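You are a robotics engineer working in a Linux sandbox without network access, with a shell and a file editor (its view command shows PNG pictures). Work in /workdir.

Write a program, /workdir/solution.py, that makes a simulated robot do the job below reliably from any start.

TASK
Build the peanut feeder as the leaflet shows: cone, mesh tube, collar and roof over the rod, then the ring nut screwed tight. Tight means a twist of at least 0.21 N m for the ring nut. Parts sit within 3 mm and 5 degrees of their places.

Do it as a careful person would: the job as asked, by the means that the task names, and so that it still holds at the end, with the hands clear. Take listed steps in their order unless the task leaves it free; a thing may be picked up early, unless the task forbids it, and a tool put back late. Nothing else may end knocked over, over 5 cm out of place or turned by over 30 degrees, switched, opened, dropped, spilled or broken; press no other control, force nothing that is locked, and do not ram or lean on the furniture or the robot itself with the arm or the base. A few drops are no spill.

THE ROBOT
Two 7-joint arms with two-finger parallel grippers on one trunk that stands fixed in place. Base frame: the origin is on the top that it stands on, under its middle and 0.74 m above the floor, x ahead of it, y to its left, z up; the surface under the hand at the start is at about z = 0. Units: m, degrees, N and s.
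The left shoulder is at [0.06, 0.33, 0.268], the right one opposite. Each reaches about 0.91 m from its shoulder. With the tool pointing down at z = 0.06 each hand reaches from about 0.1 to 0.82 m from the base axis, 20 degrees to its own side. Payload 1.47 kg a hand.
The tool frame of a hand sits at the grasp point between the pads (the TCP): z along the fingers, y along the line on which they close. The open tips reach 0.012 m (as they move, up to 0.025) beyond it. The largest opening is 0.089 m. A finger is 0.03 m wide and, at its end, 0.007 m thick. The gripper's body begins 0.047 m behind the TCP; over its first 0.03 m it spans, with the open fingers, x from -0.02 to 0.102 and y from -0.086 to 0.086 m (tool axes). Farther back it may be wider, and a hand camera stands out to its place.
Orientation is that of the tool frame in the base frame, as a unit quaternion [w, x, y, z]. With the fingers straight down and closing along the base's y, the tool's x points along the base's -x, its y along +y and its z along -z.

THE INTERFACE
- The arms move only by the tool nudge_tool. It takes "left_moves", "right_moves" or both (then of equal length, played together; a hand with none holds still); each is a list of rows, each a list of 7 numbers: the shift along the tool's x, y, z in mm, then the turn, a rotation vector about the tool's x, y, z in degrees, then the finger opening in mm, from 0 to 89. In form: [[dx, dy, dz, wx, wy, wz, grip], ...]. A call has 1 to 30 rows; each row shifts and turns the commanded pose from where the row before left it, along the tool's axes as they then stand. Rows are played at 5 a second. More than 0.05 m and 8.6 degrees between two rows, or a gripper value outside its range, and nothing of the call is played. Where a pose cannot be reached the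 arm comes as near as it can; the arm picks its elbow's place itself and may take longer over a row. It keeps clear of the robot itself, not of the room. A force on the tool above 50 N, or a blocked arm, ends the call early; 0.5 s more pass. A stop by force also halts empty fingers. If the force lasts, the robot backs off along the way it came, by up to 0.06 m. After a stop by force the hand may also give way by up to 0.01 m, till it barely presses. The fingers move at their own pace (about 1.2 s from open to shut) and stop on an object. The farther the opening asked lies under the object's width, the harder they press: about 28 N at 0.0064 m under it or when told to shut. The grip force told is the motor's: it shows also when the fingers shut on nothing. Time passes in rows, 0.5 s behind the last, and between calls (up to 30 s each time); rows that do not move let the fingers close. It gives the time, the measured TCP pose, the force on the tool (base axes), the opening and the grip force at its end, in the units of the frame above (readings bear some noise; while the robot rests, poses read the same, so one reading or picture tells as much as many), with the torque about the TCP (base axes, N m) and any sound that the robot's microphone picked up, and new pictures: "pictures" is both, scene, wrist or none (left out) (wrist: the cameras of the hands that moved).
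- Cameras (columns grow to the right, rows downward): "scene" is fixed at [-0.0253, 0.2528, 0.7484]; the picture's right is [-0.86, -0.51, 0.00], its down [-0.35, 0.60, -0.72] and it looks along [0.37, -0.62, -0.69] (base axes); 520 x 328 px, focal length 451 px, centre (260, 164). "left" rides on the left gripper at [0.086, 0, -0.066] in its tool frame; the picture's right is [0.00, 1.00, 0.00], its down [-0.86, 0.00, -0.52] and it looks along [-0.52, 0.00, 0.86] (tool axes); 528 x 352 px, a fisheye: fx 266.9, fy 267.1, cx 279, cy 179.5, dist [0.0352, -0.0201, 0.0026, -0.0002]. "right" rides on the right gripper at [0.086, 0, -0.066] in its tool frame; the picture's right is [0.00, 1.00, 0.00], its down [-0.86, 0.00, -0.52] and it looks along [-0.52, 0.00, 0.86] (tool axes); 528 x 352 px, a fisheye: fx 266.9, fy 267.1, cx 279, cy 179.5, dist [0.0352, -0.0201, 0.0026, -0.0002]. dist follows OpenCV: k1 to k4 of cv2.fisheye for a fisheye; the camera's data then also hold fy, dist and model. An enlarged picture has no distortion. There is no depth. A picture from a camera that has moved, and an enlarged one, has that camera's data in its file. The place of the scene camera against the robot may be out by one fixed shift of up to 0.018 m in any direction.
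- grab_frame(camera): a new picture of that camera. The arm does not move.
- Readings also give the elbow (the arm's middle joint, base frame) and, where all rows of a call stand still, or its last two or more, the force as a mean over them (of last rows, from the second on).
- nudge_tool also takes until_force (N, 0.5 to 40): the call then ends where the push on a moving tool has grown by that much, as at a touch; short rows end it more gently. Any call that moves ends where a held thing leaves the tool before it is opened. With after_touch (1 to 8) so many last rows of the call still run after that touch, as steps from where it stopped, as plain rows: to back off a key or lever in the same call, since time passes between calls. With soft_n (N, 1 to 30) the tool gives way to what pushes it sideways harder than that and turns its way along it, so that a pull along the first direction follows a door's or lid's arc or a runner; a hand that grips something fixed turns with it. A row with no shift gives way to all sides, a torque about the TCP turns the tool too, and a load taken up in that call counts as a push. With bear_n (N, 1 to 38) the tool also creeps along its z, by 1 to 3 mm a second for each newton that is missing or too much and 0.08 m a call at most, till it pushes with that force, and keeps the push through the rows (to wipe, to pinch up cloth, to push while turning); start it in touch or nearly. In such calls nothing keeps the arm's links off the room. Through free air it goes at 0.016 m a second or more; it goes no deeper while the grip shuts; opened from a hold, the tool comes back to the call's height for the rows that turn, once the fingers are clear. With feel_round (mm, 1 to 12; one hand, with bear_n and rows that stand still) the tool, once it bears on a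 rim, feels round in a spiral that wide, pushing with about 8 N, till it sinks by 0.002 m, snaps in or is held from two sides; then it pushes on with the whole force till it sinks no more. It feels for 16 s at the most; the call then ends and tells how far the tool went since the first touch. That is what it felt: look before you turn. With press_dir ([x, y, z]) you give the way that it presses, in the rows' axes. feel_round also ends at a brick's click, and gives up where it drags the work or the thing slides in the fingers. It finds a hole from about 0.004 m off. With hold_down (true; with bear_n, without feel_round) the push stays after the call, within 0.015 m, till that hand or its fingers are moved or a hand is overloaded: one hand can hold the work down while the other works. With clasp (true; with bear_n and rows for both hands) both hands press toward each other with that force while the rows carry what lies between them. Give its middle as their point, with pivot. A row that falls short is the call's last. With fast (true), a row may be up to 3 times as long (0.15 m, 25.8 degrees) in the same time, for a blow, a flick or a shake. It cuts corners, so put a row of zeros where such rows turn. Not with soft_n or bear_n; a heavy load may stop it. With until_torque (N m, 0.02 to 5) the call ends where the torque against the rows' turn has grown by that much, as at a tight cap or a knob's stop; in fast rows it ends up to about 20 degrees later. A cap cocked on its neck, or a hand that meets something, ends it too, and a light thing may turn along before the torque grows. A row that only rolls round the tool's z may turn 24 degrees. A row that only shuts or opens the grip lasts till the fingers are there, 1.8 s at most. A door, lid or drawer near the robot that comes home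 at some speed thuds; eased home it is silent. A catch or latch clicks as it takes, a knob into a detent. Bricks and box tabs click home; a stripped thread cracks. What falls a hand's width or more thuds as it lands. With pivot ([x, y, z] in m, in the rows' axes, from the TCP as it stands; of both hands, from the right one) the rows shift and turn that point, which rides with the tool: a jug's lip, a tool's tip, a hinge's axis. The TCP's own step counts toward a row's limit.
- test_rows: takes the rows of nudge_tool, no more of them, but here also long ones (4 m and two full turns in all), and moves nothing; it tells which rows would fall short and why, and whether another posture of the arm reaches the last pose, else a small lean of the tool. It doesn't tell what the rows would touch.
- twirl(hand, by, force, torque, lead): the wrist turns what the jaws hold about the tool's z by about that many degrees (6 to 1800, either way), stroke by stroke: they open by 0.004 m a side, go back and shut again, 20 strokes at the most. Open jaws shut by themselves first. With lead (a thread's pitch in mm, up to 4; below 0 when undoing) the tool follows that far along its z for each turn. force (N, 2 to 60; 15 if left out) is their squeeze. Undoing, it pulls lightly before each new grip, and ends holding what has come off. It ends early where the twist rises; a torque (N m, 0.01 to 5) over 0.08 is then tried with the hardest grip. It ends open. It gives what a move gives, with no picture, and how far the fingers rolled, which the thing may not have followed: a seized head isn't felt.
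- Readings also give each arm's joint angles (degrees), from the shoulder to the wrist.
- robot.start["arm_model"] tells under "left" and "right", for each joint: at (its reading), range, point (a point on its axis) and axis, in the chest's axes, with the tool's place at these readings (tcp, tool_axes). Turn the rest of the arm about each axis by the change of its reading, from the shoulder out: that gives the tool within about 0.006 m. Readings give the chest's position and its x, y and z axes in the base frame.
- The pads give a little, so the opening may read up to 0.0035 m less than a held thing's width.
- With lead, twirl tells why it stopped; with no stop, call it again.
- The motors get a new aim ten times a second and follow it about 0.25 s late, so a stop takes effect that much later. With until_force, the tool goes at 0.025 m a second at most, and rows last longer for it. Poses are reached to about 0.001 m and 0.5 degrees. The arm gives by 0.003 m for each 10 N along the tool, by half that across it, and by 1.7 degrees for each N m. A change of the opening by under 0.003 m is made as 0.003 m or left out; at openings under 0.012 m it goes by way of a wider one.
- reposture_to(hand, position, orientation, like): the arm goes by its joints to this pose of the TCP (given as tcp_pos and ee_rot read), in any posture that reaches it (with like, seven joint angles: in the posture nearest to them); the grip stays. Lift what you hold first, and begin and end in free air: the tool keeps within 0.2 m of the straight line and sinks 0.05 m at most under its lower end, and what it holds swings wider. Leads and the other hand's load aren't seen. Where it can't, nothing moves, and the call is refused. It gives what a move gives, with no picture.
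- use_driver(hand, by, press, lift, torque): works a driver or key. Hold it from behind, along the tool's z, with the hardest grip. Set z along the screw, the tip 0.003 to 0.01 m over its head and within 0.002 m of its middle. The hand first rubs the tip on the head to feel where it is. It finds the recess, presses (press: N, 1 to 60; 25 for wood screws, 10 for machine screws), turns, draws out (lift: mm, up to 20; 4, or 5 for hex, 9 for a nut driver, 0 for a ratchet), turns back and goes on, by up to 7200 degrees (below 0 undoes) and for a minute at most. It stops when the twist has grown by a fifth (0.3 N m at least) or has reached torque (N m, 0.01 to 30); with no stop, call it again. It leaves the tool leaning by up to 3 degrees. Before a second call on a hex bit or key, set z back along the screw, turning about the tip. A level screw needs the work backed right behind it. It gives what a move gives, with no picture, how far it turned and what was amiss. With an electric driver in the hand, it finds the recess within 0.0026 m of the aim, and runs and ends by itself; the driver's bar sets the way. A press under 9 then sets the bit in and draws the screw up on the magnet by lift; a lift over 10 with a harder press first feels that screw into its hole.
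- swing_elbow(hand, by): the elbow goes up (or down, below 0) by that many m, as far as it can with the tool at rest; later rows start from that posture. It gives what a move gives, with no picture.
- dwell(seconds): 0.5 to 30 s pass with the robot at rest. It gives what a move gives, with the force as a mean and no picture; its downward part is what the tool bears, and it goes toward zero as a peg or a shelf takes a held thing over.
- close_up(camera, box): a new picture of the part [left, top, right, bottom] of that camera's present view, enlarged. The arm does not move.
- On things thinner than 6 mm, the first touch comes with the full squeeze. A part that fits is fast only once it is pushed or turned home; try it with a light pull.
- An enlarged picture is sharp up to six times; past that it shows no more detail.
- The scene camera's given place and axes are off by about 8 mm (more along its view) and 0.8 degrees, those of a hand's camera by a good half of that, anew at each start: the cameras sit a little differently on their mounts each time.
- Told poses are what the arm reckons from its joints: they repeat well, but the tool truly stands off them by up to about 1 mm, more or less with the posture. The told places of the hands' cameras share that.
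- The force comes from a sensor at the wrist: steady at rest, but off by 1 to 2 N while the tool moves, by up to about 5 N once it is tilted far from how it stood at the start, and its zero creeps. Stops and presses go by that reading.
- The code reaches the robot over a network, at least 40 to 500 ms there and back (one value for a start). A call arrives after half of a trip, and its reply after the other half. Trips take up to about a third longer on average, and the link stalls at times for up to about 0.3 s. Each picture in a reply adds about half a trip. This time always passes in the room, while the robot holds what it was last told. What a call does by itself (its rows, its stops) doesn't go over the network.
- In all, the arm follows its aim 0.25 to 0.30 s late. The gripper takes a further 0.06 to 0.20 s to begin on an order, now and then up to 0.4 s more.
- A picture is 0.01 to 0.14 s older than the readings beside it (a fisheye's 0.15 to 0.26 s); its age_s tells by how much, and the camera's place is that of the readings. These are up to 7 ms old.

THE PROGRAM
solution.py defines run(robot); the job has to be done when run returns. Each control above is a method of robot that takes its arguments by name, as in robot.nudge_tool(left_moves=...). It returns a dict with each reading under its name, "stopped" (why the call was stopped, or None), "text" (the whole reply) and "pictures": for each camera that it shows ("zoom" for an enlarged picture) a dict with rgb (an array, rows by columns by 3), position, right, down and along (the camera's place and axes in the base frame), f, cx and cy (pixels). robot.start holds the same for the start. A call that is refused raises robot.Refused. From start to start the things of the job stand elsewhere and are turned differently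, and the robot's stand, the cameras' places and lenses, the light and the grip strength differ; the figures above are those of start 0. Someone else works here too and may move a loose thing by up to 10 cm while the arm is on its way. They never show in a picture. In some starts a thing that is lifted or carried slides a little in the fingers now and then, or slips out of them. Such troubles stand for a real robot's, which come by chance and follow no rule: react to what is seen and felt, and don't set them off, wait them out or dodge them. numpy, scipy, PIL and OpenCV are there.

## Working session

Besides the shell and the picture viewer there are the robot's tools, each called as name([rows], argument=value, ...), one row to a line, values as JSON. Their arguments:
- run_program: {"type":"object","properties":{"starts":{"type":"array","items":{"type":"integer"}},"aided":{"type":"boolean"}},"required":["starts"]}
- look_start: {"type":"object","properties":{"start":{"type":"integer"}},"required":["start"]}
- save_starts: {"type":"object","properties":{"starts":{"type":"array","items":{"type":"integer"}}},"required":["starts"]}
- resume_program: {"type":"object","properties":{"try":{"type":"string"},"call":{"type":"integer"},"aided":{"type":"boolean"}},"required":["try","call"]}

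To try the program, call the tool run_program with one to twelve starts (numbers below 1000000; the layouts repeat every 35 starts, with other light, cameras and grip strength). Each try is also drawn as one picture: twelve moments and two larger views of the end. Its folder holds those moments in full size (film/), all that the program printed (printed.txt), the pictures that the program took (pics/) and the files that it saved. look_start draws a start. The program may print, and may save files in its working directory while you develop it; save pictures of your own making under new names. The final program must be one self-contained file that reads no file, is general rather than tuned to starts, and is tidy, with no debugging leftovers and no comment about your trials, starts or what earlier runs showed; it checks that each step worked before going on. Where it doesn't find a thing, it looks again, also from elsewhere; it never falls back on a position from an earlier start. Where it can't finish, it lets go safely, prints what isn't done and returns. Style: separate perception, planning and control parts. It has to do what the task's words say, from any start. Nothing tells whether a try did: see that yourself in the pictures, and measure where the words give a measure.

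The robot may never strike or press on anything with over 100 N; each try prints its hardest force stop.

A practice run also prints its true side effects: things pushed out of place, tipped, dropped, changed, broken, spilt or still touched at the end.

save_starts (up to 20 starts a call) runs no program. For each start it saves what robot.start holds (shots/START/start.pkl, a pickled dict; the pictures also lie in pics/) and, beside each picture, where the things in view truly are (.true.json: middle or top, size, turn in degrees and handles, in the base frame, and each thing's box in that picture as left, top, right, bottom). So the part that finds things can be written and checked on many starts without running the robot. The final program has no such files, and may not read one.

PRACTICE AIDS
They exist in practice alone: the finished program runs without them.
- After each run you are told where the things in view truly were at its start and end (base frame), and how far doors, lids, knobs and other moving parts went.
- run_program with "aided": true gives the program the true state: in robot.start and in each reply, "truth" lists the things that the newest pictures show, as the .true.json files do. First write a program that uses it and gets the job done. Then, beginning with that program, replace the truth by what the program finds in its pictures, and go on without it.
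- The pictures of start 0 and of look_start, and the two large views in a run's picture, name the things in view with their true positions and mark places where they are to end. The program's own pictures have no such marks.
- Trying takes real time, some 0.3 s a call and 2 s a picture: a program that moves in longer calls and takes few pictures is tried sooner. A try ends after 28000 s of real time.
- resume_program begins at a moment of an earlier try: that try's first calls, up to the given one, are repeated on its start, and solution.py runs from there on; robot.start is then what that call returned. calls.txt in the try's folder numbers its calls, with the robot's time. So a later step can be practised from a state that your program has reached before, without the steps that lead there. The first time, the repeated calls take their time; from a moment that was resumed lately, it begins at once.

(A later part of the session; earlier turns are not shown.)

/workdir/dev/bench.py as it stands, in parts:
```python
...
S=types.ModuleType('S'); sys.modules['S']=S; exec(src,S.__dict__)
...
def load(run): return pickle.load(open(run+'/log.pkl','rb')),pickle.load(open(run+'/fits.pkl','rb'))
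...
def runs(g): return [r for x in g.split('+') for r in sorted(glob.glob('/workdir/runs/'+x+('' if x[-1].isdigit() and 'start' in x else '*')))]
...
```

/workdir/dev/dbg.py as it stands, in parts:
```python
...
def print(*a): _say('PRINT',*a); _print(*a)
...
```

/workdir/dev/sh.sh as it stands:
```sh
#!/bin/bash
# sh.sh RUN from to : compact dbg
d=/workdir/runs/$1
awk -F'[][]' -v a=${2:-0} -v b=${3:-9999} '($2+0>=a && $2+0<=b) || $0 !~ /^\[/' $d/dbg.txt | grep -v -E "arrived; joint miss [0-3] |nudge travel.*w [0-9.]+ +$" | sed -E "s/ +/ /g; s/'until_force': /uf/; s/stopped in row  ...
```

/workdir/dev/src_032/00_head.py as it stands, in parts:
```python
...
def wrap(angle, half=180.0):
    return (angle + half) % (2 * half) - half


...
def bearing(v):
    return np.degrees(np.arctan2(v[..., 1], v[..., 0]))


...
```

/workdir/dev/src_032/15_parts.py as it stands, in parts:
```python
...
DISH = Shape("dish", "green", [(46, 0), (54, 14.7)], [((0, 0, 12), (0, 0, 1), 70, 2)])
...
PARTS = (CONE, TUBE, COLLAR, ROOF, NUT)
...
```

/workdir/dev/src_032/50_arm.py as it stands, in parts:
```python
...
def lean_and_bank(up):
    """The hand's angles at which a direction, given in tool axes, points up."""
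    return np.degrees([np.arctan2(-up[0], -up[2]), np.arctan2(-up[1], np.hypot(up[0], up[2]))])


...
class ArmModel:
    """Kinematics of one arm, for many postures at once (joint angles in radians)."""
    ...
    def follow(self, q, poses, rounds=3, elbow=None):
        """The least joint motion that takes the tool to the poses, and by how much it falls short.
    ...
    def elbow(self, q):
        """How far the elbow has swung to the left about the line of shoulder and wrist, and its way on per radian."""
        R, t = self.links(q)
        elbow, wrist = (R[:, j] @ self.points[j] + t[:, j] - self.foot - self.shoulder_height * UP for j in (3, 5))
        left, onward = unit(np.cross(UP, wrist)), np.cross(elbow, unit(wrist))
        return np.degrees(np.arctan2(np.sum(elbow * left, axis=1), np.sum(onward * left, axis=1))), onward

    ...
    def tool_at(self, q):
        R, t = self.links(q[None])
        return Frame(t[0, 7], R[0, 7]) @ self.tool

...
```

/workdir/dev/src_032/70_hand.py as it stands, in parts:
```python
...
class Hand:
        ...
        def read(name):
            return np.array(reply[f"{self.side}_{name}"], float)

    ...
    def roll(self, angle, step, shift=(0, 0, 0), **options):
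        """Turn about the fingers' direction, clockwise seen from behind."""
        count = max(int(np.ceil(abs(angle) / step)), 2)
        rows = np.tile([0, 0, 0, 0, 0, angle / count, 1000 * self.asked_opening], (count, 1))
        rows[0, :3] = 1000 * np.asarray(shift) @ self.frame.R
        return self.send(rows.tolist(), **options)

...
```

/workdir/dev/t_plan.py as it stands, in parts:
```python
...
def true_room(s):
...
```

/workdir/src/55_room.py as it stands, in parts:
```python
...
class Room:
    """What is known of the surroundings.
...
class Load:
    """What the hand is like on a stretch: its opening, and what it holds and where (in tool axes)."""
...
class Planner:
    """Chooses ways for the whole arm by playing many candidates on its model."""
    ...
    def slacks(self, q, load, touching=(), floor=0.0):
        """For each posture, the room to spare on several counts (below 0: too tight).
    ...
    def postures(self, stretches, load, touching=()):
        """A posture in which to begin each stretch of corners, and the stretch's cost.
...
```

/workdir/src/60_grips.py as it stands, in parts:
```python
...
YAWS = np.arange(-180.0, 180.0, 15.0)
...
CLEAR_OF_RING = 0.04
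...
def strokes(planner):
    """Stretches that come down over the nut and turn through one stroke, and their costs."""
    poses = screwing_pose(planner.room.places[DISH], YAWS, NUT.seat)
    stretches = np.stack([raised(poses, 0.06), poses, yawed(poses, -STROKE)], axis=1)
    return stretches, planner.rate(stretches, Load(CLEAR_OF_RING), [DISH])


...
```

```bash
cd /workdir && cat > dev/t_drift.py <<'E'
from bench import *
from scipy.spatial.transform import Rotation
np.set_printoptions(precision=1,suppress=True,linewidth=170)
run=runs(sys.argv[1])[-1]; a,b=int(sys.argv[2]),int(sys.argv[3])
L=pickle.load(open(run+'/log.pkl','rb')); arm=S.ArmModel(L[0][2],'right'); prev=None
def pose(q,yaw0):
    F=arm.tool_at(q); return np.array([*F.p,yaw0+S.wrap(S.bearing(F.R[:,1])+90-yaw0),*S.lean_and_bank(F.R[2])])
room=S.Room(-9,9); pl=S.Planner(arm,room)
for i in range(a,min(b,len(L))):
    n,kw,r=L[i]
    if 'right_joint angles' not in r or n in('grab_frame','close_up'): continue
    q=np.radians(r['right_joint angles'])
    if prev is not None and n=='nudge_tool':
        p0=pose(prev,0); p1=pose(q,p0[3]); qq=prev[None]
        for s in np.linspace(0,1,12)[1:]: qq,_=arm.follow(qq,(p0+s*(p1-p0))[None])
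        sl=pl.slacks(q[None],S.Load(r['right_grip_width']))
        e=arm.elbow(q[None])[0][0]; d=e-arm.elbow(qq)[0][0]
        if abs(d)>.4 or abs(p1[3]-p0[3])>5: print(i,len(kw['right_moves']),'bear' if 'bear_n' in kw else '    ','yaw %.0f'%p1[3],'elbow %.1f drift %.1f'%(e,d),np.degrees(q),'col %.0f up %.0f'%(1000*sl['hand and column'][0],1000*sl['hand and upper arm'][0]),'BLK' if 'blocked' in (r['stopped'] or '') else '')
    prev=q
E
cd dev && export OMP_NUM_THREADS=1; python3 t_drift.py 034_start22 347 412; python3 t_drift.py 034_start22 470 505; echo; python3 t_drift.py 034_start3 300 412 | awk 'NR%3==0'| head -20; echo;  python3 t_drift.py 032_start34 185 300 | head -30
```

```text
349 4      yaw -51 elbow 67.9 drift -0.3 [ -7.  -80.7  26.7 160.8  26.4  97.9  53. ] col 47 up 29 
352 6 bear yaw -120 elbow 79.5 drift -13.2 [-13.6 -88.7  35.  166.3  35.5  99.8 114.1] col 13 up 20 
358 2 bear yaw -122 elbow 72.9 drift -7.5 [ -8.4 -86.1  32.9 167.3  33.3  96.4 120.5] col 10 up 19 
359 2 bear yaw -125 elbow 64.4 drift -9.6 [ -2.3 -82.7  29.8 167.9  29.7  92.8 128.4] col 7 up 19 
363 2 bear yaw -127 elbow 56.4 drift -8.8 [  3.  -79.5  26.9 168.1  26.3  89.9 135.6] col 6 up 19 
364 2 bear yaw -129 elbow 53.2 drift -2.7 [  4.2 -79.   25.1 168.5  25.1  89.3 137.7] col 4 up 18 BLK
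390 4      yaw -122 elbow 50.0 drift 4.8 [  0.7 -76.4  25.2 168.   24.9  87.1 127.3] col 22 up 39 BLK
391 12      yaw -110 elbow 50.8 drift 5.2 [  0.5 -76.8  25.4 168.   24.9  87.3 115.4] col 37 up 53 BLK
393 9      yaw -90 elbow 46.8 drift -0.9 [-17.1 -40.5  71.4 117.2  12.4 104.1 130.4] col 210 up 164 
403 6      yaw -39 elbow 76.9 drift -0.3 [-18.6 -83.3  30.4 159.3  30.7 101.1  31.2] col 55 up 32 
406 5 bear yaw -90 elbow 81.9 drift -13.5 [-19.3 -89.3  36.7 165.6  37.5 100.5  79.2] col 64 up 24 
408 4      yaw -3 elbow 51.8 drift 4.5 [  1.3 -77.4  25.8 168.3  24.8  87.6   9.5] col 65 up 45 BLK
411 8 bear yaw -90 elbow 82.6 drift -2.7 [-20.3 -89.7  37.  165.6  38.  101.1  78.1] col 65 up 25 
471 8 bear yaw -90 elbow 83.3 drift -2.8 [-20.3 -90.3  37.7 166.   38.8 101.2  78.4] col 64 up 26 
473 4      yaw 0 elbow 48.3 drift 0.1 [  4.3 -76.4  24.8 169.2  24.2  86.2   8.4] col 63 up 47 
476 8 bear yaw -90 elbow 81.1 drift -2.6 [-18.4 -88.9  37.4 165.9  38.   99.9  79.9] col 64 up 27 
478 4      yaw -6 elbow 52.8 drift 4.7 [  1.  -77.4  26.9 168.5  26.4  87.6  12.4] col 69 up 45 BLK
479 1      yaw 0 elbow 50.4 drift -0.3 [  3.  -76.7  25.6 168.5  24.8  87.1   7.7] col 64 up 46 
481 8 bear yaw -66 elbow 74.2 drift -2.3 [-13.8 -85.7  35.1 166.6  35.2  96.5  60.3] col 64 up 34 
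501 2 bear yaw -98 elbow 83.2 drift -0.9 [-20.3 -90.2  38.1 166.   39.  101.   86.6] col 51 up 27 
503 3      yaw -98 elbow 67.6 drift -15.8 [-11.4 -80.   28.1 160.7  27.8  97.   95.8] col 64 up 28 
504 9      yaw -118 elbow 78.6 drift 1.0 [-23.7 -68.    4.6 127.9  16.  117.8 104.2] col 135 up 132 

306 8 bear yaw -121 elbow 63.0 drift -0.0 [  3.  -76.2  36.4 164.3  34.7  89.1 132.8] col 30 up 26 
313 4      yaw -30 elbow 30.9 drift 0.1 [ 26.3 -65.   19.9 166.9  18.5  77.7  60.6] col 75 up 88 
321 8 bear yaw -120 elbow 62.1 drift 0.1 [  3.5 -76.1  35.8 164.7  34.5  88.6 132.8] col 29 up 27 
328 4      yaw -30 elbow 31.6 drift -0.0 [ 26.9 -65.6  20.1 167.2  18.4  77.4  61.3] col 75 up 88 
336 8 bear yaw -120 elbow 63.1 drift -0.1 [  2.9 -76.3  36.4 164.4  34.9  89.  132.3] col 30 up 26 
343 4      yaw -30 elbow 32.2 drift 0.1 [ 26.2 -65.5  20.6 167.   18.8  77.6  60.9] col 75 up 88 
357 2 bear yaw -123 elbow 54.7 drift -8.4 [ 10.2 -73.6  32.2 166.2  31.   84.6 140.2] col 26 up 28 
360 2 bear yaw -131 elbow 43.5 drift -3.4 [ 18.2 -69.6  26.5 167.   25.1  80.6 155.2] col 24 up 27 
370 4      yaw -30 elbow 10.2 drift 0.4 [ 42.3 -62.4   6.7 168.2   6.1  74.1  73.6] col 74 up 96 
378 8 bear yaw -121 elbow 46.3 drift 1.9 [ 15.2 -69.7  28.5 166.2  27.   81.9 142.3] col 29 up 37 
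385 4      yaw -30 elbow 16.9 drift 0.2 [ 37.1 -62.9  11.  167.6  10.2  75.   69.4] col 75 up 95 

188 4      yaw 52 elbow 4.7 drift 0.7 [-11.4 -64.2   2.4 160.9   1.9  83.2 -62.3] col 75 up 90 
189 5      yaw 52 elbow 3.9 drift -0.5 [-10.9 -64.7   2.3 167.7   1.9  76.9 -62.1] col 75 up 92 
191 6 bear yaw -15 elbow 27.1 drift -1.9 [-27.5 -67.   15.9 167.4  15.2  79.   -9.3] col 70 up 78 
193 4      yaw 75 elbow -7.7 drift 0.2 [ -3.5 -64.9  -4.6 168.2  -3.9  76.6 -79.7] col 66 up 87 
196 8 bear yaw -15 elbow 25.7 drift -2.3 [-26.  -66.4  15.3 167.4  13.9  78.6  -7.7] col 71 up 80 
198 4      yaw 75 elbow -9.2 drift -0.3 [ -1.5 -65.3  -5.5 168.5  -5.5  76.7 -78. ] col 65 up 87 
201 8 bear yaw -15 elbow 22.8 drift -2.1 [-24.5 -66.2  13.4 167.3  12.7  78.5  -6.5] col 71 up 81 
203 4      yaw 75 elbow -12.6 drift -0.2 [  0.  -64.7  -7.6 167.8  -6.6  77.  -76.8] col 67 up 88 
206 8 bear yaw -15 elbow 21.7 drift -1.8 [-22.8 -65.8  12.9 167.3  11.4  78.2  -5. ] col 71 up 82 
208 4      yaw 75 elbow -13.9 drift -0.1 [  1.5 -65.7  -8.2 168.2  -7.8  77.1 -75.4] col 66 up 87 
211 8 bear yaw -15 elbow 19.0 drift -1.8 [-21.5 -65.2  11.4 167.4  10.3  77.8  -4.1] col 71 up 84 
213 4      yaw 75 elbow -16.1 drift -0.3 [  2.9 -64.8  -9.8 167.8  -8.9  77.2 -74.6] col 67 up 88 
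216 8 bear yaw -15 elbow 17.4 drift -1.5 [-20.4 -65.4  10.4 167.7   9.6  77.5  -3.1] col 70 up 84 
218 4      yaw 75 elbow -17.0 drift -0.1 [  3.9 -65.4 -10.3 168.2  -9.7  77.4 -73.4] col 65 up 87 
221 8 bear yaw -15 elbow 16.5 drift -1.5 [-19.4 -65.9   9.7 168.    8.9  77.4  -2.4] col 69 up 83 
223 4      yaw 75 elbow -19.0 drift 0.1 [  4.7 -66.1 -11.3 168.2 -10.5  77.3 -73. ] col 67 up 88 
226 8 bear yaw -15 elbow 15.0 drift -1.2 [-18.6 -65.1   9.  167.9   8.2  77.2  -1.5] col 70 up 84 
228 4      yaw 75 elbow -20.9 drift -1.1 [  6.3 -66.  -12.6 168.2 -11.7  77.7 -71.5] col 66 up 87 
231 8 bear yaw -15 elbow 13.4 drift -1.0 [-17.2 -65.1   8.  167.9   7.   77.   -0.4] col 70 up 85 
233 4      yaw 75 elbow -22.5 drift -0.9 [  7.5 -66.4 -13.4 168.1 -12.8  77.9 -70.3] col 66 up 88 
236 8 bear yaw -15 elbow 11.3 drift -0.8 [-15.9 -64.9   6.8 168.    6.1  76.6   0.5] col 71 up 86 
238 4      yaw 75 elbow -24.2 drift -0.7 [  8.6 -66.3 -14.6 168.1 -13.4  77.9 -69.6] col 66 up 88 
241 8 bear yaw -15 elbow 10.1 drift -0.9 [-15.  -64.8   6.1 168.1   5.3  76.6   1.4] col 70 up 86 
243 4      yaw 76 elbow -25.0 drift -0.6 [  9.6 -66.6 -15.  168.1 -14.3  78.3 -69. ] col 66 up 87 
246 8 bear yaw -15 elbow 8.8 drift -0.7 [-14.2 -64.8   5.3 168.1   4.7  76.4   2. ] col 71 up 87 
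248 4      yaw 75 elbow -26.3 drift -0.5 [ 10.2 -66.5 -15.9 168.  -14.8  78.2 -68.3] col 67 up 88 
251 8 bear yaw -15 elbow 8.1 drift -0.5 [-13.6 -65.4   4.8 168.5   4.4  76.5   2.4] col 69 up 85 
253 4      yaw 75 elbow -27.2 drift -0.5 [ 10.7 -67.3 -16.2 168.3 -15.4  78.4 -67.8] col 66 up 88 
256 8 bear yaw -15 elbow 7.0 drift -0.5 [-13.1 -65.    4.2 168.2   3.9  76.4   2.8] col 70 up 87 
258 4      yaw 76 elbow -28.2 drift -0.3 [ 11.2 -67.8 -16.6 168.3 -15.7  78.5 -67.7] col 66 up 87 
```

```bash
cd /workdir && bash dev/sh.sh 034_start22 348 364 200 | grep -v "fit <lambda>" | cut -c1-200; bash dev/sh.sh 034_start22 386 391 200;  bash dev/sh.sh 034_start3 350 372 170 | cut -c1-150; python3 - <<'E'
import pickle,numpy as np
L=pickle.load(open('/workdir/runs/034_start22/log.pkl','rb'))
for i in (352,358,360): print(i,[l for l in L[i][2]['text'].split('\n') if not l.startswith(('left','chest'))])
E
```

```text
[349] go<screw<tighten 4 t 715.1 p [188.2,-227.2,230.4] F [0.2,0.0,-0.4] Tz 0.0 w 39.6 
[350] go<screw<tighten 4 {uf8} t 717.4 p [188.3,-227.1,192.6] F [0.5,0.0,-0.3] Tz 0.0 w 39.6 
[351] set_fingers<screw<tighten 1 t 719.4 p [187.8,-227.5,192.4] F [-0.8,-0.4,-0.3] Tz 0.01 w 5.5 
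[352] roll<screw<tighten 6 {'bear_n': 5,'until_torque': 0.08} t 722.2 p [188.6,-227.0,192.1] F [-0.1,-0.1,-0.2] Tz 0.04 w 5.5 STOP6 the torque grew by the amount asked; the commanded pose is now the m
[353] roll<bear<tighten 2 {'bear_n': np.float64(5.0)} t 723.4 p [188.6,-226.9,192.1] F [-1.6,-1.8,6.8] Tz 0.01 w 5.5 
[354] roll<bear<tighten 2 {'bear_n': np.float64(10.0)} t 724.6 p [188.4,-227.1,192.2] F [1.4,-0.5,10.4] Tz 0.02 w 5.5 
[355] roll<bear<tighten 2 {'bear_n': np.float64(15.0)} t 725.8 p [188.6,-227.1,192.2] F [-3.3,-1.5,15.8] Tz 0.0 w 5.5 
[356] roll<bear<tighten 2 {'bear_n': np.float64(20.0)} t 727.0 p [188.5,-227.1,192.2] F [-0.8,-0.5,19.6] Tz -0.02 w 5.5 
[357] roll<bear<tighten 2 {'bear_n': np.float64(25.0)} t 728.2 p [188.6,-226.9,191.7] F [1.9,-2.1,24.3] Tz 0.0 w 5.5 
[358] roll<bear<tighten 2 {'bear_n': 25.0} t 729.5 p [188.9,-226.8,190.7] F [-1.7,-3.4,23.4] Tz 0.2 w 5.5 
[359] roll<bear<tighten 2 {'bear_n': 26.5} t 730.7 p [189.0,-226.9,190.7] F [2.2,1.6,25.2] Tz 0.41 w 5.5 
[360] roll<bear<tighten 2 {'bear_n': 28.0} t 731.7 p [188.8,-227.1,190.8] F [-1.0,-0.9,1.2] Tz 0.01 w 5.5 STOP2 the arm was blocked (arm near the robot's body); the commanded pose is now the measured 
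[361] roll<bear<tighten 2 {'bear_n': 28.0} t 732.6 p [188.7,-227.2,190.7] F [-0.3,-0.4,0.3] Tz 0.01 w 5.5 STOP1 the arm was blocked (arm near the robot's body); the commanded pose is now the measured 
[362] roll<bear<tighten 2 {'bear_n': 28.0} t 733.5 p [188.7,-227.2,190.7] F [0.5,0.1,0.1] Tz 0.02 w 5.5 STOP1 the arm was blocked (arm near the robot's body); the commanded pose is now the measured on
[363] roll<bear<tighten 2 {'bear_n': 28.0} t 734.7 p [189.4,-226.4,190.9] F [-5.0,-6.8,24.6] Tz 0.14 w 5.5 
[364] roll<bear<tighten 2 {'bear_n': 28.0} t 735.8 p [189.9,-228.5,191.0] F [-1.5,1.1,-0.1] Tz 0.0 w 5.5 STOP2 the arm was blocked (forearm on something outside); the commanded pose is now the measure
[386] roll<tighten<screw 2 {'bear_n': np.float64(19.0)} t 755.0 p [193.1,-227.9,191.3] F [-8.3,-1.0,20.2] Tz -0.03 w 5.5 
[387] roll<tighten<screw 2 {'bear_n': np.float64(10.0)} t 756.1 p [197.5,-229.9,191.3] F [-3.8,1.2,8.0] Tz -0.01 w 5.5 
[388] roll<tighten<screw 2 {'bear_n': np.float64(1.0)} t 757.3 p [200.9,-232.1,191.2] F [-2.2,1.7,2.1] Tz 0.01 w 5.5 
[389] set_fingers<screw<tighten 1 t 758.9 p [200.9,-232.6,190.3] F [-0.1,0.3,-0.3] Tz 0.0 w 40.0 
[390] roll<screw<tighten 4 t 760.8 p [203.0,-234.5,191.1] F [0.1,0.4,-0.1] Tz 0.0 w 40.0 STOP2 the arm was blocked (forearm on something outside); the commanded pose is now the measured one 
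[391] go<screw<tighten 12 {uf8} t 763.1 p [202.9,-235.3,191.5] F [0.2,0.2,-0.6] Tz 0.0 w 40.0 STOP4 the arm was blocked (forearm on something outside); the commanded pose is now the measured one 
[391] PRINT Trying again to tighten the nut: the hand did not get through (STOP4 the arm was blocked (forearm on something outside); the commanded pose is now the measured one).
[350] roll<bear<tighten 2 {'bear_n': np.float64(20.0)} t 684.3 p [184.4,-183.3,187.8] F [0.9,-1.2,18.4] Tz -0.03 w 5.6 
[351] roll<bear<tighten 2 {'bear_n': np.float64(25.0)} t 685.4 p [184.5,-183.3,187.7] F [-3.3,-2.0,24.9] Tz -0.04 w 5.6 
[352] roll<bear<tighten 2 {'bear_n': 25.0} t 686.4 p [184.5,-183.4,187.6] F [0.5,-0.2,23.5] Tz 0.09 w 5.6 
[353] roll<bear<tighten 2 {'bear_n': 25.0} t 687.5 p [184.5,-183.5,187.4] F [0.1,-0.5,23.5] Tz 0.1 w 5.6 
[354] roll<bear<tighten 2 {'bear_n': 25.0} t 688.5 p [184.7,-183.4,187.1] F [-0.7,0.3,23.3] Tz 0.11 w 5.6 
[355] roll<bear<tighten 2 {'bear_n': 25.0} t 689.5 p [184.7,-183.2,186.6] F [1.9,-2.6,23.8] Tz 0.12 w 5.6 
[356] roll<bear<tighten 2 {'bear_n': 25.0} t 690.6 p [184.7,-183.5,186.4] F [-0.9,-1.2,26.0] Tz 0.16 w 5.6 
[357] roll<bear<tighten 2 {'bear_n': 26.5} t 691.6 p [184.8,-183.5,186.4] F [-1.4,-1.5,25.8] Tz 0.19 w 5.6 
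[358] roll<bear<tighten 2 {'bear_n': 28.0} t 692.6 p [185.0,-183.7,186.3] F [-0.3,0.7,26.5] Tz 0.23 w 5.6 
[359] roll<bear<tighten 2 {'bear_n': 29.5} t 693.7 p [185.1,-183.7,186.3] F [0.0,-0.1,28.3] Tz 0.25 w 5.6 
[360] roll<bear<tighten 2 {'bear_n': 31.0} t 694.7 p [185.2,-183.7,186.3] F [-1.5,-1.8,32.3] Tz 0.28 w 5.6 
[361] roll<tighten<screw 2 {'bear_n': np.float64(22.0)} t 695.8 p [185.1,-183.5,186.3] F [-1.3,-4.6,24.2] Tz 0.23 w 5.6 
[362] roll<tighten<screw 2 {'bear_n': np.float64(11.5)} t 696.8 p [185.0,-183.5,186.3] F [-0.1,-1.5,11.8] Tz 0.12 w 5.6 
[363] roll<tighten<screw 2 {'bear_n': np.float64(1.0)} t 697.9 p [185.0,-183.1,186.4] F [-2.1,-0.9,2.9] Tz 0.06 w 5.6 
[364] set_fingers<screw<tighten 1 t 699.3 p [185.1,-183.0,186.4] F [-0.5,-0.2,0.2] Tz -0.01 w 40.0 
[365] roll<screw<tighten 4 t 700.8 p [185.4,-183.0,185.8] F [-0.7,-0.2,0.4] Tz -0.01 w 40.0 
[366] go<screw<tighten 1 {uf8} t 701.6 p [184.2,-182.5,188.7] F [-0.4,-0.2,0.2] Tz 0.0 w 40.0 
[367] set_fingers<screw<tighten 1 t 703.0 p [184.1,-182.7,188.7] F [-1.6,-1.3,0.5] Tz 0.0 w 30.0 
[368] roll<screw<tighten 7 {'bear_n': 5} t 705.1 p [184.4,-182.4,186.5] F [-1.7,0.5,5.3] Tz 0.09 w 5.6 
[369] set_fingers<screw<tighten 1 t 706.9 p [184.4,-182.5,186.4] F [-0.6,-0.3,0.3] Tz 0.0 w 40.0 
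[370] roll<screw<tighten 4 t 708.4 p [184.1,-183.2,183.7] F [-0.4,-0.1,0.5] Tz -0.01 w 40.0 
[371] go<screw<tighten 1 {uf8} t 709.2 p [184.5,-182.9,189.1] F [-0.5,-0.3,0.3] Tz -0.01 w 40.0 
[372] set_fingers<screw<tighten 1 t 710.5 p [184.3,-183.2,189.1] F [-1.2,-1.4,0.8] Tz -0.01 w 30.0 
352 ['time: 722.2', 'right_tcp_pos: [0.1886, -0.227, 0.1921]', 'right_ee_rot: [0.001, -0.502, 0.865, -0.001]', 'right_contact_force: [-0.1, -0.1, -0.2]', 'right_ft_torque: [-0.05, 0.08, 0.04]', 'right_grip_width: 0.0055', 'right_finger_force: 26.8', 'right_joint angles: [-13.6, -88.7, 35.0, 166.3, 35.5, 99.8, 114.1]', 'right_elbow: [-0.2172, -0.232, 0.3179]', "right joints allow a turn about the tool's z of: [0.0, -310.0]", 'stopped in row 6 (right hand): the torque grew by the amount asked; the commanded pose is now the measured one']
358 ['time: 729.5', 'right_tcp_pos: [0.1889, -0.2268, 0.1907]', 'right_ee_rot: [0.004, -0.486, 0.874, 0.0]', 'right_contact_force: [-1.7, -3.4, 23.4]', 'right_ft_torque: [0.13, 0.4, 0.2]', 'right_grip_width: 0.0055', 'right_finger_force: 26.8', 'right_joint angles: [-8.4, -86.1, 32.9, 167.3, 33.3, 96.4, 120.5]', 'right_elbow: [-0.2222, -0.2601, 0.332]', "right joints allow a turn about the tool's z of: [0.0, -310.0]"]
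360 ['time: 731.7', 'right_tcp_pos: [0.1888, -0.2271, 0.1908]', 'right_ee_rot: [0.003, -0.464, 0.886, 0.0]', 'right_contact_force: [-1.0, -0.9, 1.2]', 'right_ft_torque: [-0.08, 0.11, 0.01]', 'right_grip_width: 0.0055', 'right_finger_force: 26.6', 'right_joint angles: [-2.3, -82.6, 29.7, 167.9, 29.6, 92.9, 128.4]', 'right_elbow: [-0.2229, -0.292, 0.3511]', "right joints allow a turn about the tool's z of: [0.0, -310.0]", 'stops so far: 1', "stopped in row 2 (right hand): the arm was blocked (arm near the robot's body); the commanded pose is now the measured one"]
```

```bash
cd /workdir && cat dev/t_plan.py; cat dev/lay.py | head -30
```

```text
exec(open('/workdir/dev/z10.py').read().split('if __name__')[0]); from lay import layout
def true_room(s):
    T=layout(s); st=pickle.load(open(f'/workdir/shots/{s}/start.pkl','rb')); rb=Rb(); rb.start=st
    A=ArmModel(st,'right'); h=Hand(rb,'right',A); room=Room(right_edge([Eyes(rb,h).first]),.7)
    for n,t in T.items():
        if n in NAMES: room.places[NAMES[n]]=true_place(NAMES[n],t)
        elif 'leaflet' in n:
            R=turn([0,0,t['yaw']+90]); room.leaflets.append(Leaflet(Frame(np.array(t['centre'])*[1,1,0]-R[:,0]*.0965,R)))
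    room.front_wall=max([l.foot.p[0] for l in room.leaflets],default=.5)+.205
    return A,h,room
def one(s):
    A,h,room=true_room(s); pl=Planner(A,room); o='%2d r%.2f'%(s,np.linalg.norm(room.places[DISH].p-A.foot))
    for part in PARTS:
        g,S,c=grip_choices(pl,part); i=c.argmin(); P0=room.places[part]; load=Load(g[i].opening,part,tool_frame(g[i].pose(P0)).inverse()@P0); r=np.linalg.norm((room.places[part].p-A.foot)[:2])
        room.places.pop(part); t=threadings(pl,load)[1].min()
        o+=' | %s %.2f L%d%s %.1f/%.1f'%(part.name[:2],r,g[i].lean,'e' if g[i].detour else ('(%d)'%load.upright[0] if part is NUT else ''),c[i],t); room.stack.append((part,part.seat))
    return o+' | scr %.1f'%strokes(pl)[1].min()
if len(sys.argv)>1 and sys.argv[1]=='all':
    import multiprocessing as mp; t=time.time()
    for o in mp.Pool(2).map(one,[int(a) for a in sys.argv[2:]] or range(35)): print(o)
    print(time.time()-t)
import json,pickle,numpy as np
def layout(s):
    T={}
    for c in ['scene','left','right']:
        for t in json.load(open(f'/workdir/shots/{s}/pics/000_{c}.true.json'))['things']:
            T.setdefault(t['name'],t)
    return T
```

```bash
cd /workdir/dev && cat > t_scr.py <<'E'
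exec(open('/workdir/dev/t_plan.py').read().split('def one')[0])
def one(s):
    A,h,room=true_room(s); pl=Planner(A,room); d=room.places[DISH].p
    for part in PARTS: room.places.pop(part); room.stack.append((part,part.seat))
    st,c=strokes(pl); q,_=pl.postures(st,Load(CLEAR_OF_RING),[DISH]); i=c.argmin()
    return '%2d dish %.3f %.3f r%.3f az %.0f wall %.2f  cost %.1f yaw %.0f elbow %.0f  n<3: %d'%(s,*d[:2],np.linalg.norm(d-A.foot),bearing(d-A.foot),room.right_wall,c[i],YAWS[i],A.elbow(q[i][None])[0][0],(c<3).sum())
import multiprocessing as mp
for o in sorted(mp.Pool(2).map(one,range(35)),key=lambda o:o.split(' r')[1]): print(o)
E
OMP_NUM_THREADS=1 python3 t_scr.py
```

```text
17 dish 0.220 -0.362 r0.163 az -11 wall -0.65  cost 0.6 yaw 135 elbow -41  n<3: 13
22 dish 0.188 -0.229 r0.163 az 38 wall -0.50  cost 4.1 yaw 135 elbow 60  n<3: 0
23 dish 0.228 -0.303 r0.170 az 9 wall -0.65  cost 0.4 yaw -45 elbow 14  n<3: 13
21 dish 0.233 -0.273 r0.182 az 18 wall -0.55  cost 1.9 yaw -60 elbow 19  n<3: 2
34 dish 0.243 -0.356 r0.185 az -8 wall -0.65  cost 0.2 yaw -30 elbow 5  n<3: 16
15 dish 0.247 -0.356 r0.189 az -8 wall -0.79  cost 0.1 yaw -30 elbow 5  n<3: 16
 3 dish 0.183 -0.182 r0.193 az 50 wall -0.64  cost 1.7 yaw -45 elbow 21  n<3: 2
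26 dish 0.172 -0.139 r0.221 az 60 wall -0.70  cost 0.0 yaw -180 elbow -22  n<3: 19
 7 dish 0.295 -0.325 r0.235 az 1 wall -0.74  cost 0.0 yaw -90 elbow 15  n<3: 20
 0 dish 0.183 -0.130 r0.235 az 58 wall -0.65  cost 0.0 yaw -30 elbow 14  n<3: 19
 1 dish 0.298 -0.292 r0.241 az 9 wall -0.64  cost 0.0 yaw -75 elbow 13  n<3: 17
30 dish 0.313 -0.396 r0.261 az -15 wall -0.69  cost 0.0 yaw -105 elbow 12  n<3: 19
 6 dish 0.299 -0.196 r0.274 az 29 wall -0.59  cost 0.0 yaw -60 elbow 11  n<3: 13
12 dish 0.295 -0.160 r0.290 az 36 wall -0.54  cost 2.3 yaw -60 elbow 10  n<3: 2
 4 dish 0.329 -0.457 r0.297 az -25 wall -0.75  cost 0.0 yaw -105 elbow 8  n<3: 19
16 dish 0.361 -0.350 r0.302 az -4 wall -0.65  cost 0.0 yaw -75 elbow 7  n<3: 18
 9 dish 0.256 -0.100 r0.302 az 50 wall -0.54  cost 1.6 yaw -30 elbow 7  n<3: 4
27 dish 0.277 -0.544 r0.305 az -45 wall -0.84  cost 0.0 yaw -120 elbow 7  n<3: 19
24 dish 0.221 -0.071 r0.305 az 58 wall -0.54  cost 1.7 yaw -30 elbow 8  n<3: 4
 8 dish 0.382 -0.354 r0.323 az -4 wall -0.75  cost 0.0 yaw -75 elbow 5  n<3: 18
13 dish 0.358 -0.472 r0.330 az -25 wall -0.69  cost 0.0 yaw -105 elbow 6  n<3: 18
25 dish 0.349 -0.166 r0.332 az 30 wall -0.65  cost 0.0 yaw -180 elbow -11  n<3: 18
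31 dish 0.384 -0.411 r0.334 az -14 wall -0.75  cost 0.0 yaw -90 elbow 5  n<3: 19
 5 dish 0.400 -0.401 r0.347 az -12 wall -0.75  cost 0.0 yaw -75 elbow 4  n<3: 18
20 dish 0.376 -0.474 r0.347 az -25 wall -0.80  cost 0.0 yaw -90 elbow 4  n<3: 18
 2 dish 0.409 -0.332 r0.349 az -0 wall -0.70  cost 0.0 yaw -75 elbow 4  n<3: 17
10 dish 0.391 -0.220 r0.349 az 18 wall -0.64  cost 0.0 yaw -180 elbow -9  n<3: 18
18 dish 0.396 -0.231 r0.350 az 16 wall -0.70  cost 0.0 yaw -180 elbow -9  n<3: 17
33 dish 0.411 -0.341 r0.351 az -2 wall -0.64  cost 0.0 yaw -75 elbow 4  n<3: 18
28 dish 0.405 -0.405 r0.353 az -12 wall -0.74  cost 0.0 yaw -75 elbow 3  n<3: 17
11 dish 0.400 -0.228 r0.355 az 17 wall -0.55  cost 0.0 yaw -45 elbow 3  n<3: 17
32 dish 0.424 -0.365 r0.366 az -6 wall -0.76  cost 0.0 yaw -75 elbow 3  n<3: 18
19 dish 0.432 -0.309 r0.373 az 3 wall -0.65  cost 0.0 yaw -60 elbow 3  n<3: 17
14 dish 0.423 -0.560 r0.430 az -32 wall -0.64  cost 3.4 yaw 120 elbow 20  n<3: 0
29 dish 0.433 -0.102 r0.437 az 31 wall -0.54  cost 0.0 yaw -180 elbow -1  n<3: 17
```

```bash
cd /workdir && python3 - <<'E'
import pickle,numpy as np
from scipy.spatial.transform import Rotation as R
L=pickle.load(open('/workdir/runs/034_start3/log.pkl','rb'))
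for i in range(338,408):
    n,kw,r=L[i]
    if n=='nudge_tool':
        s=np.sum(kw['right_moves'],0); M=R.from_quat(np.roll(r['right_ee_rot'],-1)).as_matrix(); t={x['name']:x for x in r.get('truth',[])}
        if abs(s[5])>.5 or len(kw['right_moves'])==1 and s[6]==0: print(i,'roll %.0f'%s[5],kw.get('bear_n',''),'yaw %.0f'%(np.degrees(np.arctan2(M[1,1],M[0,1]))+90),'w',r['right_grip_width'],'Tz',r['right_ft_torque'][2],[(t[k]['yaw']) for k in('ring nut','feeder dish') if k in t], t.get('ring nut',{}).get('centre'))
E
```

```text
338 roll -90  yaw -30 w 0.04 Tz -0.01 [60.0, -123.0] [0.186, -0.183, 0.17]
340 roll 0  yaw -30 w 0.03 Tz -0.01 [60.0, -123.0] [0.186, -0.183, 0.17]
341 roll 90 5 yaw 240 w 0.03 Tz 0.02 [-30.0, -123.0] [0.186, -0.183, 0.17]
343 roll -90  yaw -30 w 0.0396 Tz -0.01 [-30.0, -123.0] [0.186, -0.183, 0.17]
345 roll 0  yaw -30 w 0.0056 Tz 0.02 [-30.0, -123.0] [0.186, -0.183, 0.17]
346 roll 90 5 yaw 254 w 0.0056 Tz -0.06 [-106.0, -124.0] [0.185, -0.184, 0.17]
352 roll 3 25.0 yaw 252 w 0.0056 Tz 0.09 [-108.0, -124.0] [0.185, -0.184, 0.17]
353 roll 3 25.0 yaw 249 w 0.0056 Tz 0.1 [-111.0, -124.0] [0.185, -0.184, 0.17]
354 roll 3 25.0 yaw 246 w 0.0056 Tz 0.11 [-113.0, -124.0] [0.185, -0.184, 0.17]
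355 roll 3 25.0 yaw 243 w 0.0056 Tz 0.12 [-116.0, -124.0] [0.185, -0.184, 0.17]
356 roll 3 25.0 yaw 240 w 0.0056 Tz 0.16 [-119.0, -124.0] [0.185, -0.184, 0.17]
357 roll 3 26.5 yaw 237 w 0.0056 Tz 0.19 [-122.0, -125.0] [0.185, -0.184, 0.17]
358 roll 3 28.0 yaw 234 w 0.0056 Tz 0.23 [-125.0, -125.0] [0.185, -0.184, 0.17]
359 roll 3 29.5 yaw 231 w 0.0056 Tz 0.25 [-128.0, -125.0] [0.185, -0.184, 0.17]
360 roll 3 31.0 yaw 229 w 0.0056 Tz 0.28 [-131.0, -125.0] [0.185, -0.184, 0.17]
365 roll -90  yaw -42 w 0.04 Tz -0.01 [-132.0, -126.0] [0.185, -0.183, 0.17]
367 roll 0  yaw -42 w 0.03 Tz 0.0 [-132.0, -126.0] [0.185, -0.183, 0.17]
368 roll 78 5 yaw 240 w 0.0056 Tz 0.09 [-120.0, -122.0] [0.185, -0.183, 0.17]
370 roll -90  yaw -30 w 0.04 Tz -0.01 [-120.0, -122.0] [0.185, -0.183, 0.17]
372 roll 0  yaw -30 w 0.03 Tz -0.01 [-120.0, -122.0] [0.185, -0.183, 0.17]
373 roll 90 5 yaw 240 w 0.0056 Tz 0.05 [-120.0, -150.0] [0.186, -0.181, 0.17]
375 roll -90  yaw -30 w 0.04 Tz 0.0 [-120.0, -150.0] [0.186, -0.181, 0.17]
376 roll 1  yaw -31 w 0.04 Tz -0.01 [-120.0, -150.0] [0.186, -0.181, 0.17]
377 roll 0  yaw -31 w 0.03 Tz 0.0 [-120.0, -150.0] [0.186, -0.182, 0.17]
378 roll 89 5 yaw 239 w 0.0056 Tz 0.03 [-120.0, -159.0] [0.185, -0.183, 0.17]
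380 roll -90  yaw -30 w 0.04 Tz 0.0 [-120.0, -160.0] [0.185, -0.183, 0.17]
382 roll 0  yaw -31 w 0.03 Tz 0.0 [-120.0, -160.0] [0.186, -0.182, 0.17]
383 roll 89 5 yaw 240 w 0.0183 Tz -0.14 [-150.0, -177.0] [0.185, -0.183, 0.17]
385 roll -90  yaw -30 w 0.04 Tz 0.0 [-120.0, -174.0] [0.184, -0.184, 0.17]
386 roll 1  yaw -31 w 0.04 Tz 0.01 [-120.0, -174.0] [0.184, -0.184, 0.17]
387 roll 0  yaw -31 w 0.03 Tz 0.0 [-120.0, -174.0] [0.185, -0.183, 0.17]
388 roll 90 5 yaw 240 w 0.0293 Tz 0.03 [165.0, 162.0] [0.185, -0.183, 0.17]
390 roll -90  yaw -30 w 0.0396 Tz 0.0 [165.0, 162.0] [0.185, -0.183, 0.17]
392 roll 0  yaw -30 w 0.0056 Tz -0.01 [149.0, 146.0] [0.185, -0.182, 0.17]
398 roll 3 25.0 yaw -33 w 0.0056 Tz 0.13 [148.0, 146.0] [0.185, -0.181, 0.17]
399 roll 3 25.0 yaw -36 w 0.0056 Tz 0.18 [145.0, 146.0] [0.185, -0.181, 0.17]
400 roll 3 26.5 yaw -39 w 0.006 Tz 0.2 [142.0, 146.0] [0.185, -0.181, 0.17]
401 roll 3 28.0 yaw -42 w 0.006 Tz 0.27 [139.0, 146.0] [0.185, -0.181, 0.17]
402 roll 3 29.5 yaw -44 w 0.006 Tz 0.35 [137.0, 146.0] [0.185, -0.181, 0.17]
403 roll 1 31.0 yaw -45 w 0.006 Tz 0.33 [135.0, 146.0] [0.185, -0.181, 0.17]
```

```bash
cd /workdir && cat > dev/t_scrlog.py <<'E'
import pickle,numpy as np,glob,sys,re
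from scipy.spatial.transform import Rotation as R
for run in sorted(sum([glob.glob('/workdir/runs/%s*'%a) for a in sys.argv[1:]],[])):
    try: L=pickle.load(open(run+'/log.pkl','rb'))
    except Exception: continue
    out=[]; w0=None; tt=[]; f0=0
    for i,(n,kw,r) in enumerate(L):
        if n!='nudge_tool' or 'right_moves' not in kw: continue
        s=np.sum(kw['right_moves'],0); t={x['name']:x for x in r.get('truth',[])}
        d=t.get('feeder dish',{}).get('yaw',0)
        if 'bear_n' in kw and s[5]>5:
            if tt: out.append('T%d:%.2f'%(len(tt),max(tt))); tt=[]
            out.append('%s%.0f%s%s(%.2f%s)'%('R' if w0>.015 else 'F',s[5],'!' if r['stopped'] else '','>w%.0f'%(1000*r['right_grip_width']) if abs(r['right_grip_width']-w0)>.001 else '',r['right_ft_torque'][2],' d%+.0f'%((d-d0+180)%360-180) if abs(d-d0)>2 else ''))
        elif 'bear_n' in kw and s[5]>.5: tt.append(r['right_ft_torque'][2])
        w0=r['right_grip_width']; d0=d
    if tt: out.append('T%d:%.2f'%(len(tt),max(tt)))
    if out: print(run[-11:],len(out),' '.join(out[-5:]) if len(out)<20 else ' '.join(out[14:]))
E
python3 dev/t_scrlog.py 025 027 028 032 034
```

```text
/025_start1 19 F90(0.01 d-3) R90(0.01 d-5) F89(0.02 d-10) R90(0.10 d-55) T6:0.33
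025_start10 18 R90(0.03) F90(0.03) R90(0.02) F90!(-0.10 d-5) T7:0.32
025_start12 18 F90(0.02) R90(0.02) F90(0.03) R90(0.06) T11:0.32
027_start17 19 R90(0.02 d-3) F90(0.01) R90(0.01 d-3) F90!(-0.06) T13:0.43
027_start19 19 R90(0.02 d-4) F90(0.02 d-5) R90(0.03 d-3) F90!(0.00) T12:0.32
027_start27 22 F90(0.04) R90(0.03 d-6) F90(0.06 d-5) R90>w6(0.05 d-11) R89>w13(-0.01 d-21) R90(0.06 d-19) F90!(-0.01 d-8) T4:0.35
/027_start3 18 R90(0.02 d-3) F89(0.03) R90(0.05) F90!(-0.06) T9:0.33
/027_start8 20 F90(0.03 d-6) R90(0.03) F90(0.03) R90(0.00 d-45) F90!(-0.05 d-7) T7:0.39
028_start12 18 F90(0.01 d+0) R90(0.00) F90(0.01 d-5) R90(0.12 d-5) T8:0.40
028_start34 19 R90(0.04) F90(0.04 d-3) R90(0.05 d-3) F90!(-0.05 d-3) T11:0.34
/032_start1 21 F90(0.00 d-4) R90(0.01 d-4) F90(0.04) R90>w6(0.01 d-18) R89(0.02 d-25) F90!(-0.08 d-14) T5:0.35
032_start14 18 R90(0.01) F90(0.01) R90(0.01) F90!(-0.09) T9:0.36
032_start27 19 F90(0.03 d-4) R90(0.02) F90(0.04 d-3) R90(0.16 d-52) T5:0.34
032_start34 19 R90(0.03) F90(0.03) R89>w27(-0.12 d-14) F90!(-0.03 d-8) T4:0.35
/034_start2 22 F90(0.00) R90(0.00) F90(0.04) R90>w6(0.00 d-4) R90>w27(-0.15 d-32) R89>w28(-0.06 d-13) F90!(-0.06 d-9) T5:0.36
034_start22 19 R90(0.00) F90(0.03) R90(0.03 d-3) F90!(-0.06) T12:0.38
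034_start29 18 R90(0.02) F89(0.03) R90(0.03) F90!(-0.06 d-5) T9:0.32
/034_start3 24 F90(0.02) R90(0.02) F90!(-0.06) T9:0.28 R78>w6(0.09 d+4) R90>w6(0.05 d-28) R89>w6(0.03 d-9) R89>w18(-0.14 d-17) R90(0.03 d-24) T6:0.35
/034_start8 18 F90(0.03) R90(0.01 d-6) F90(0.03) R90(0.08 d-19) T7:0.39
```

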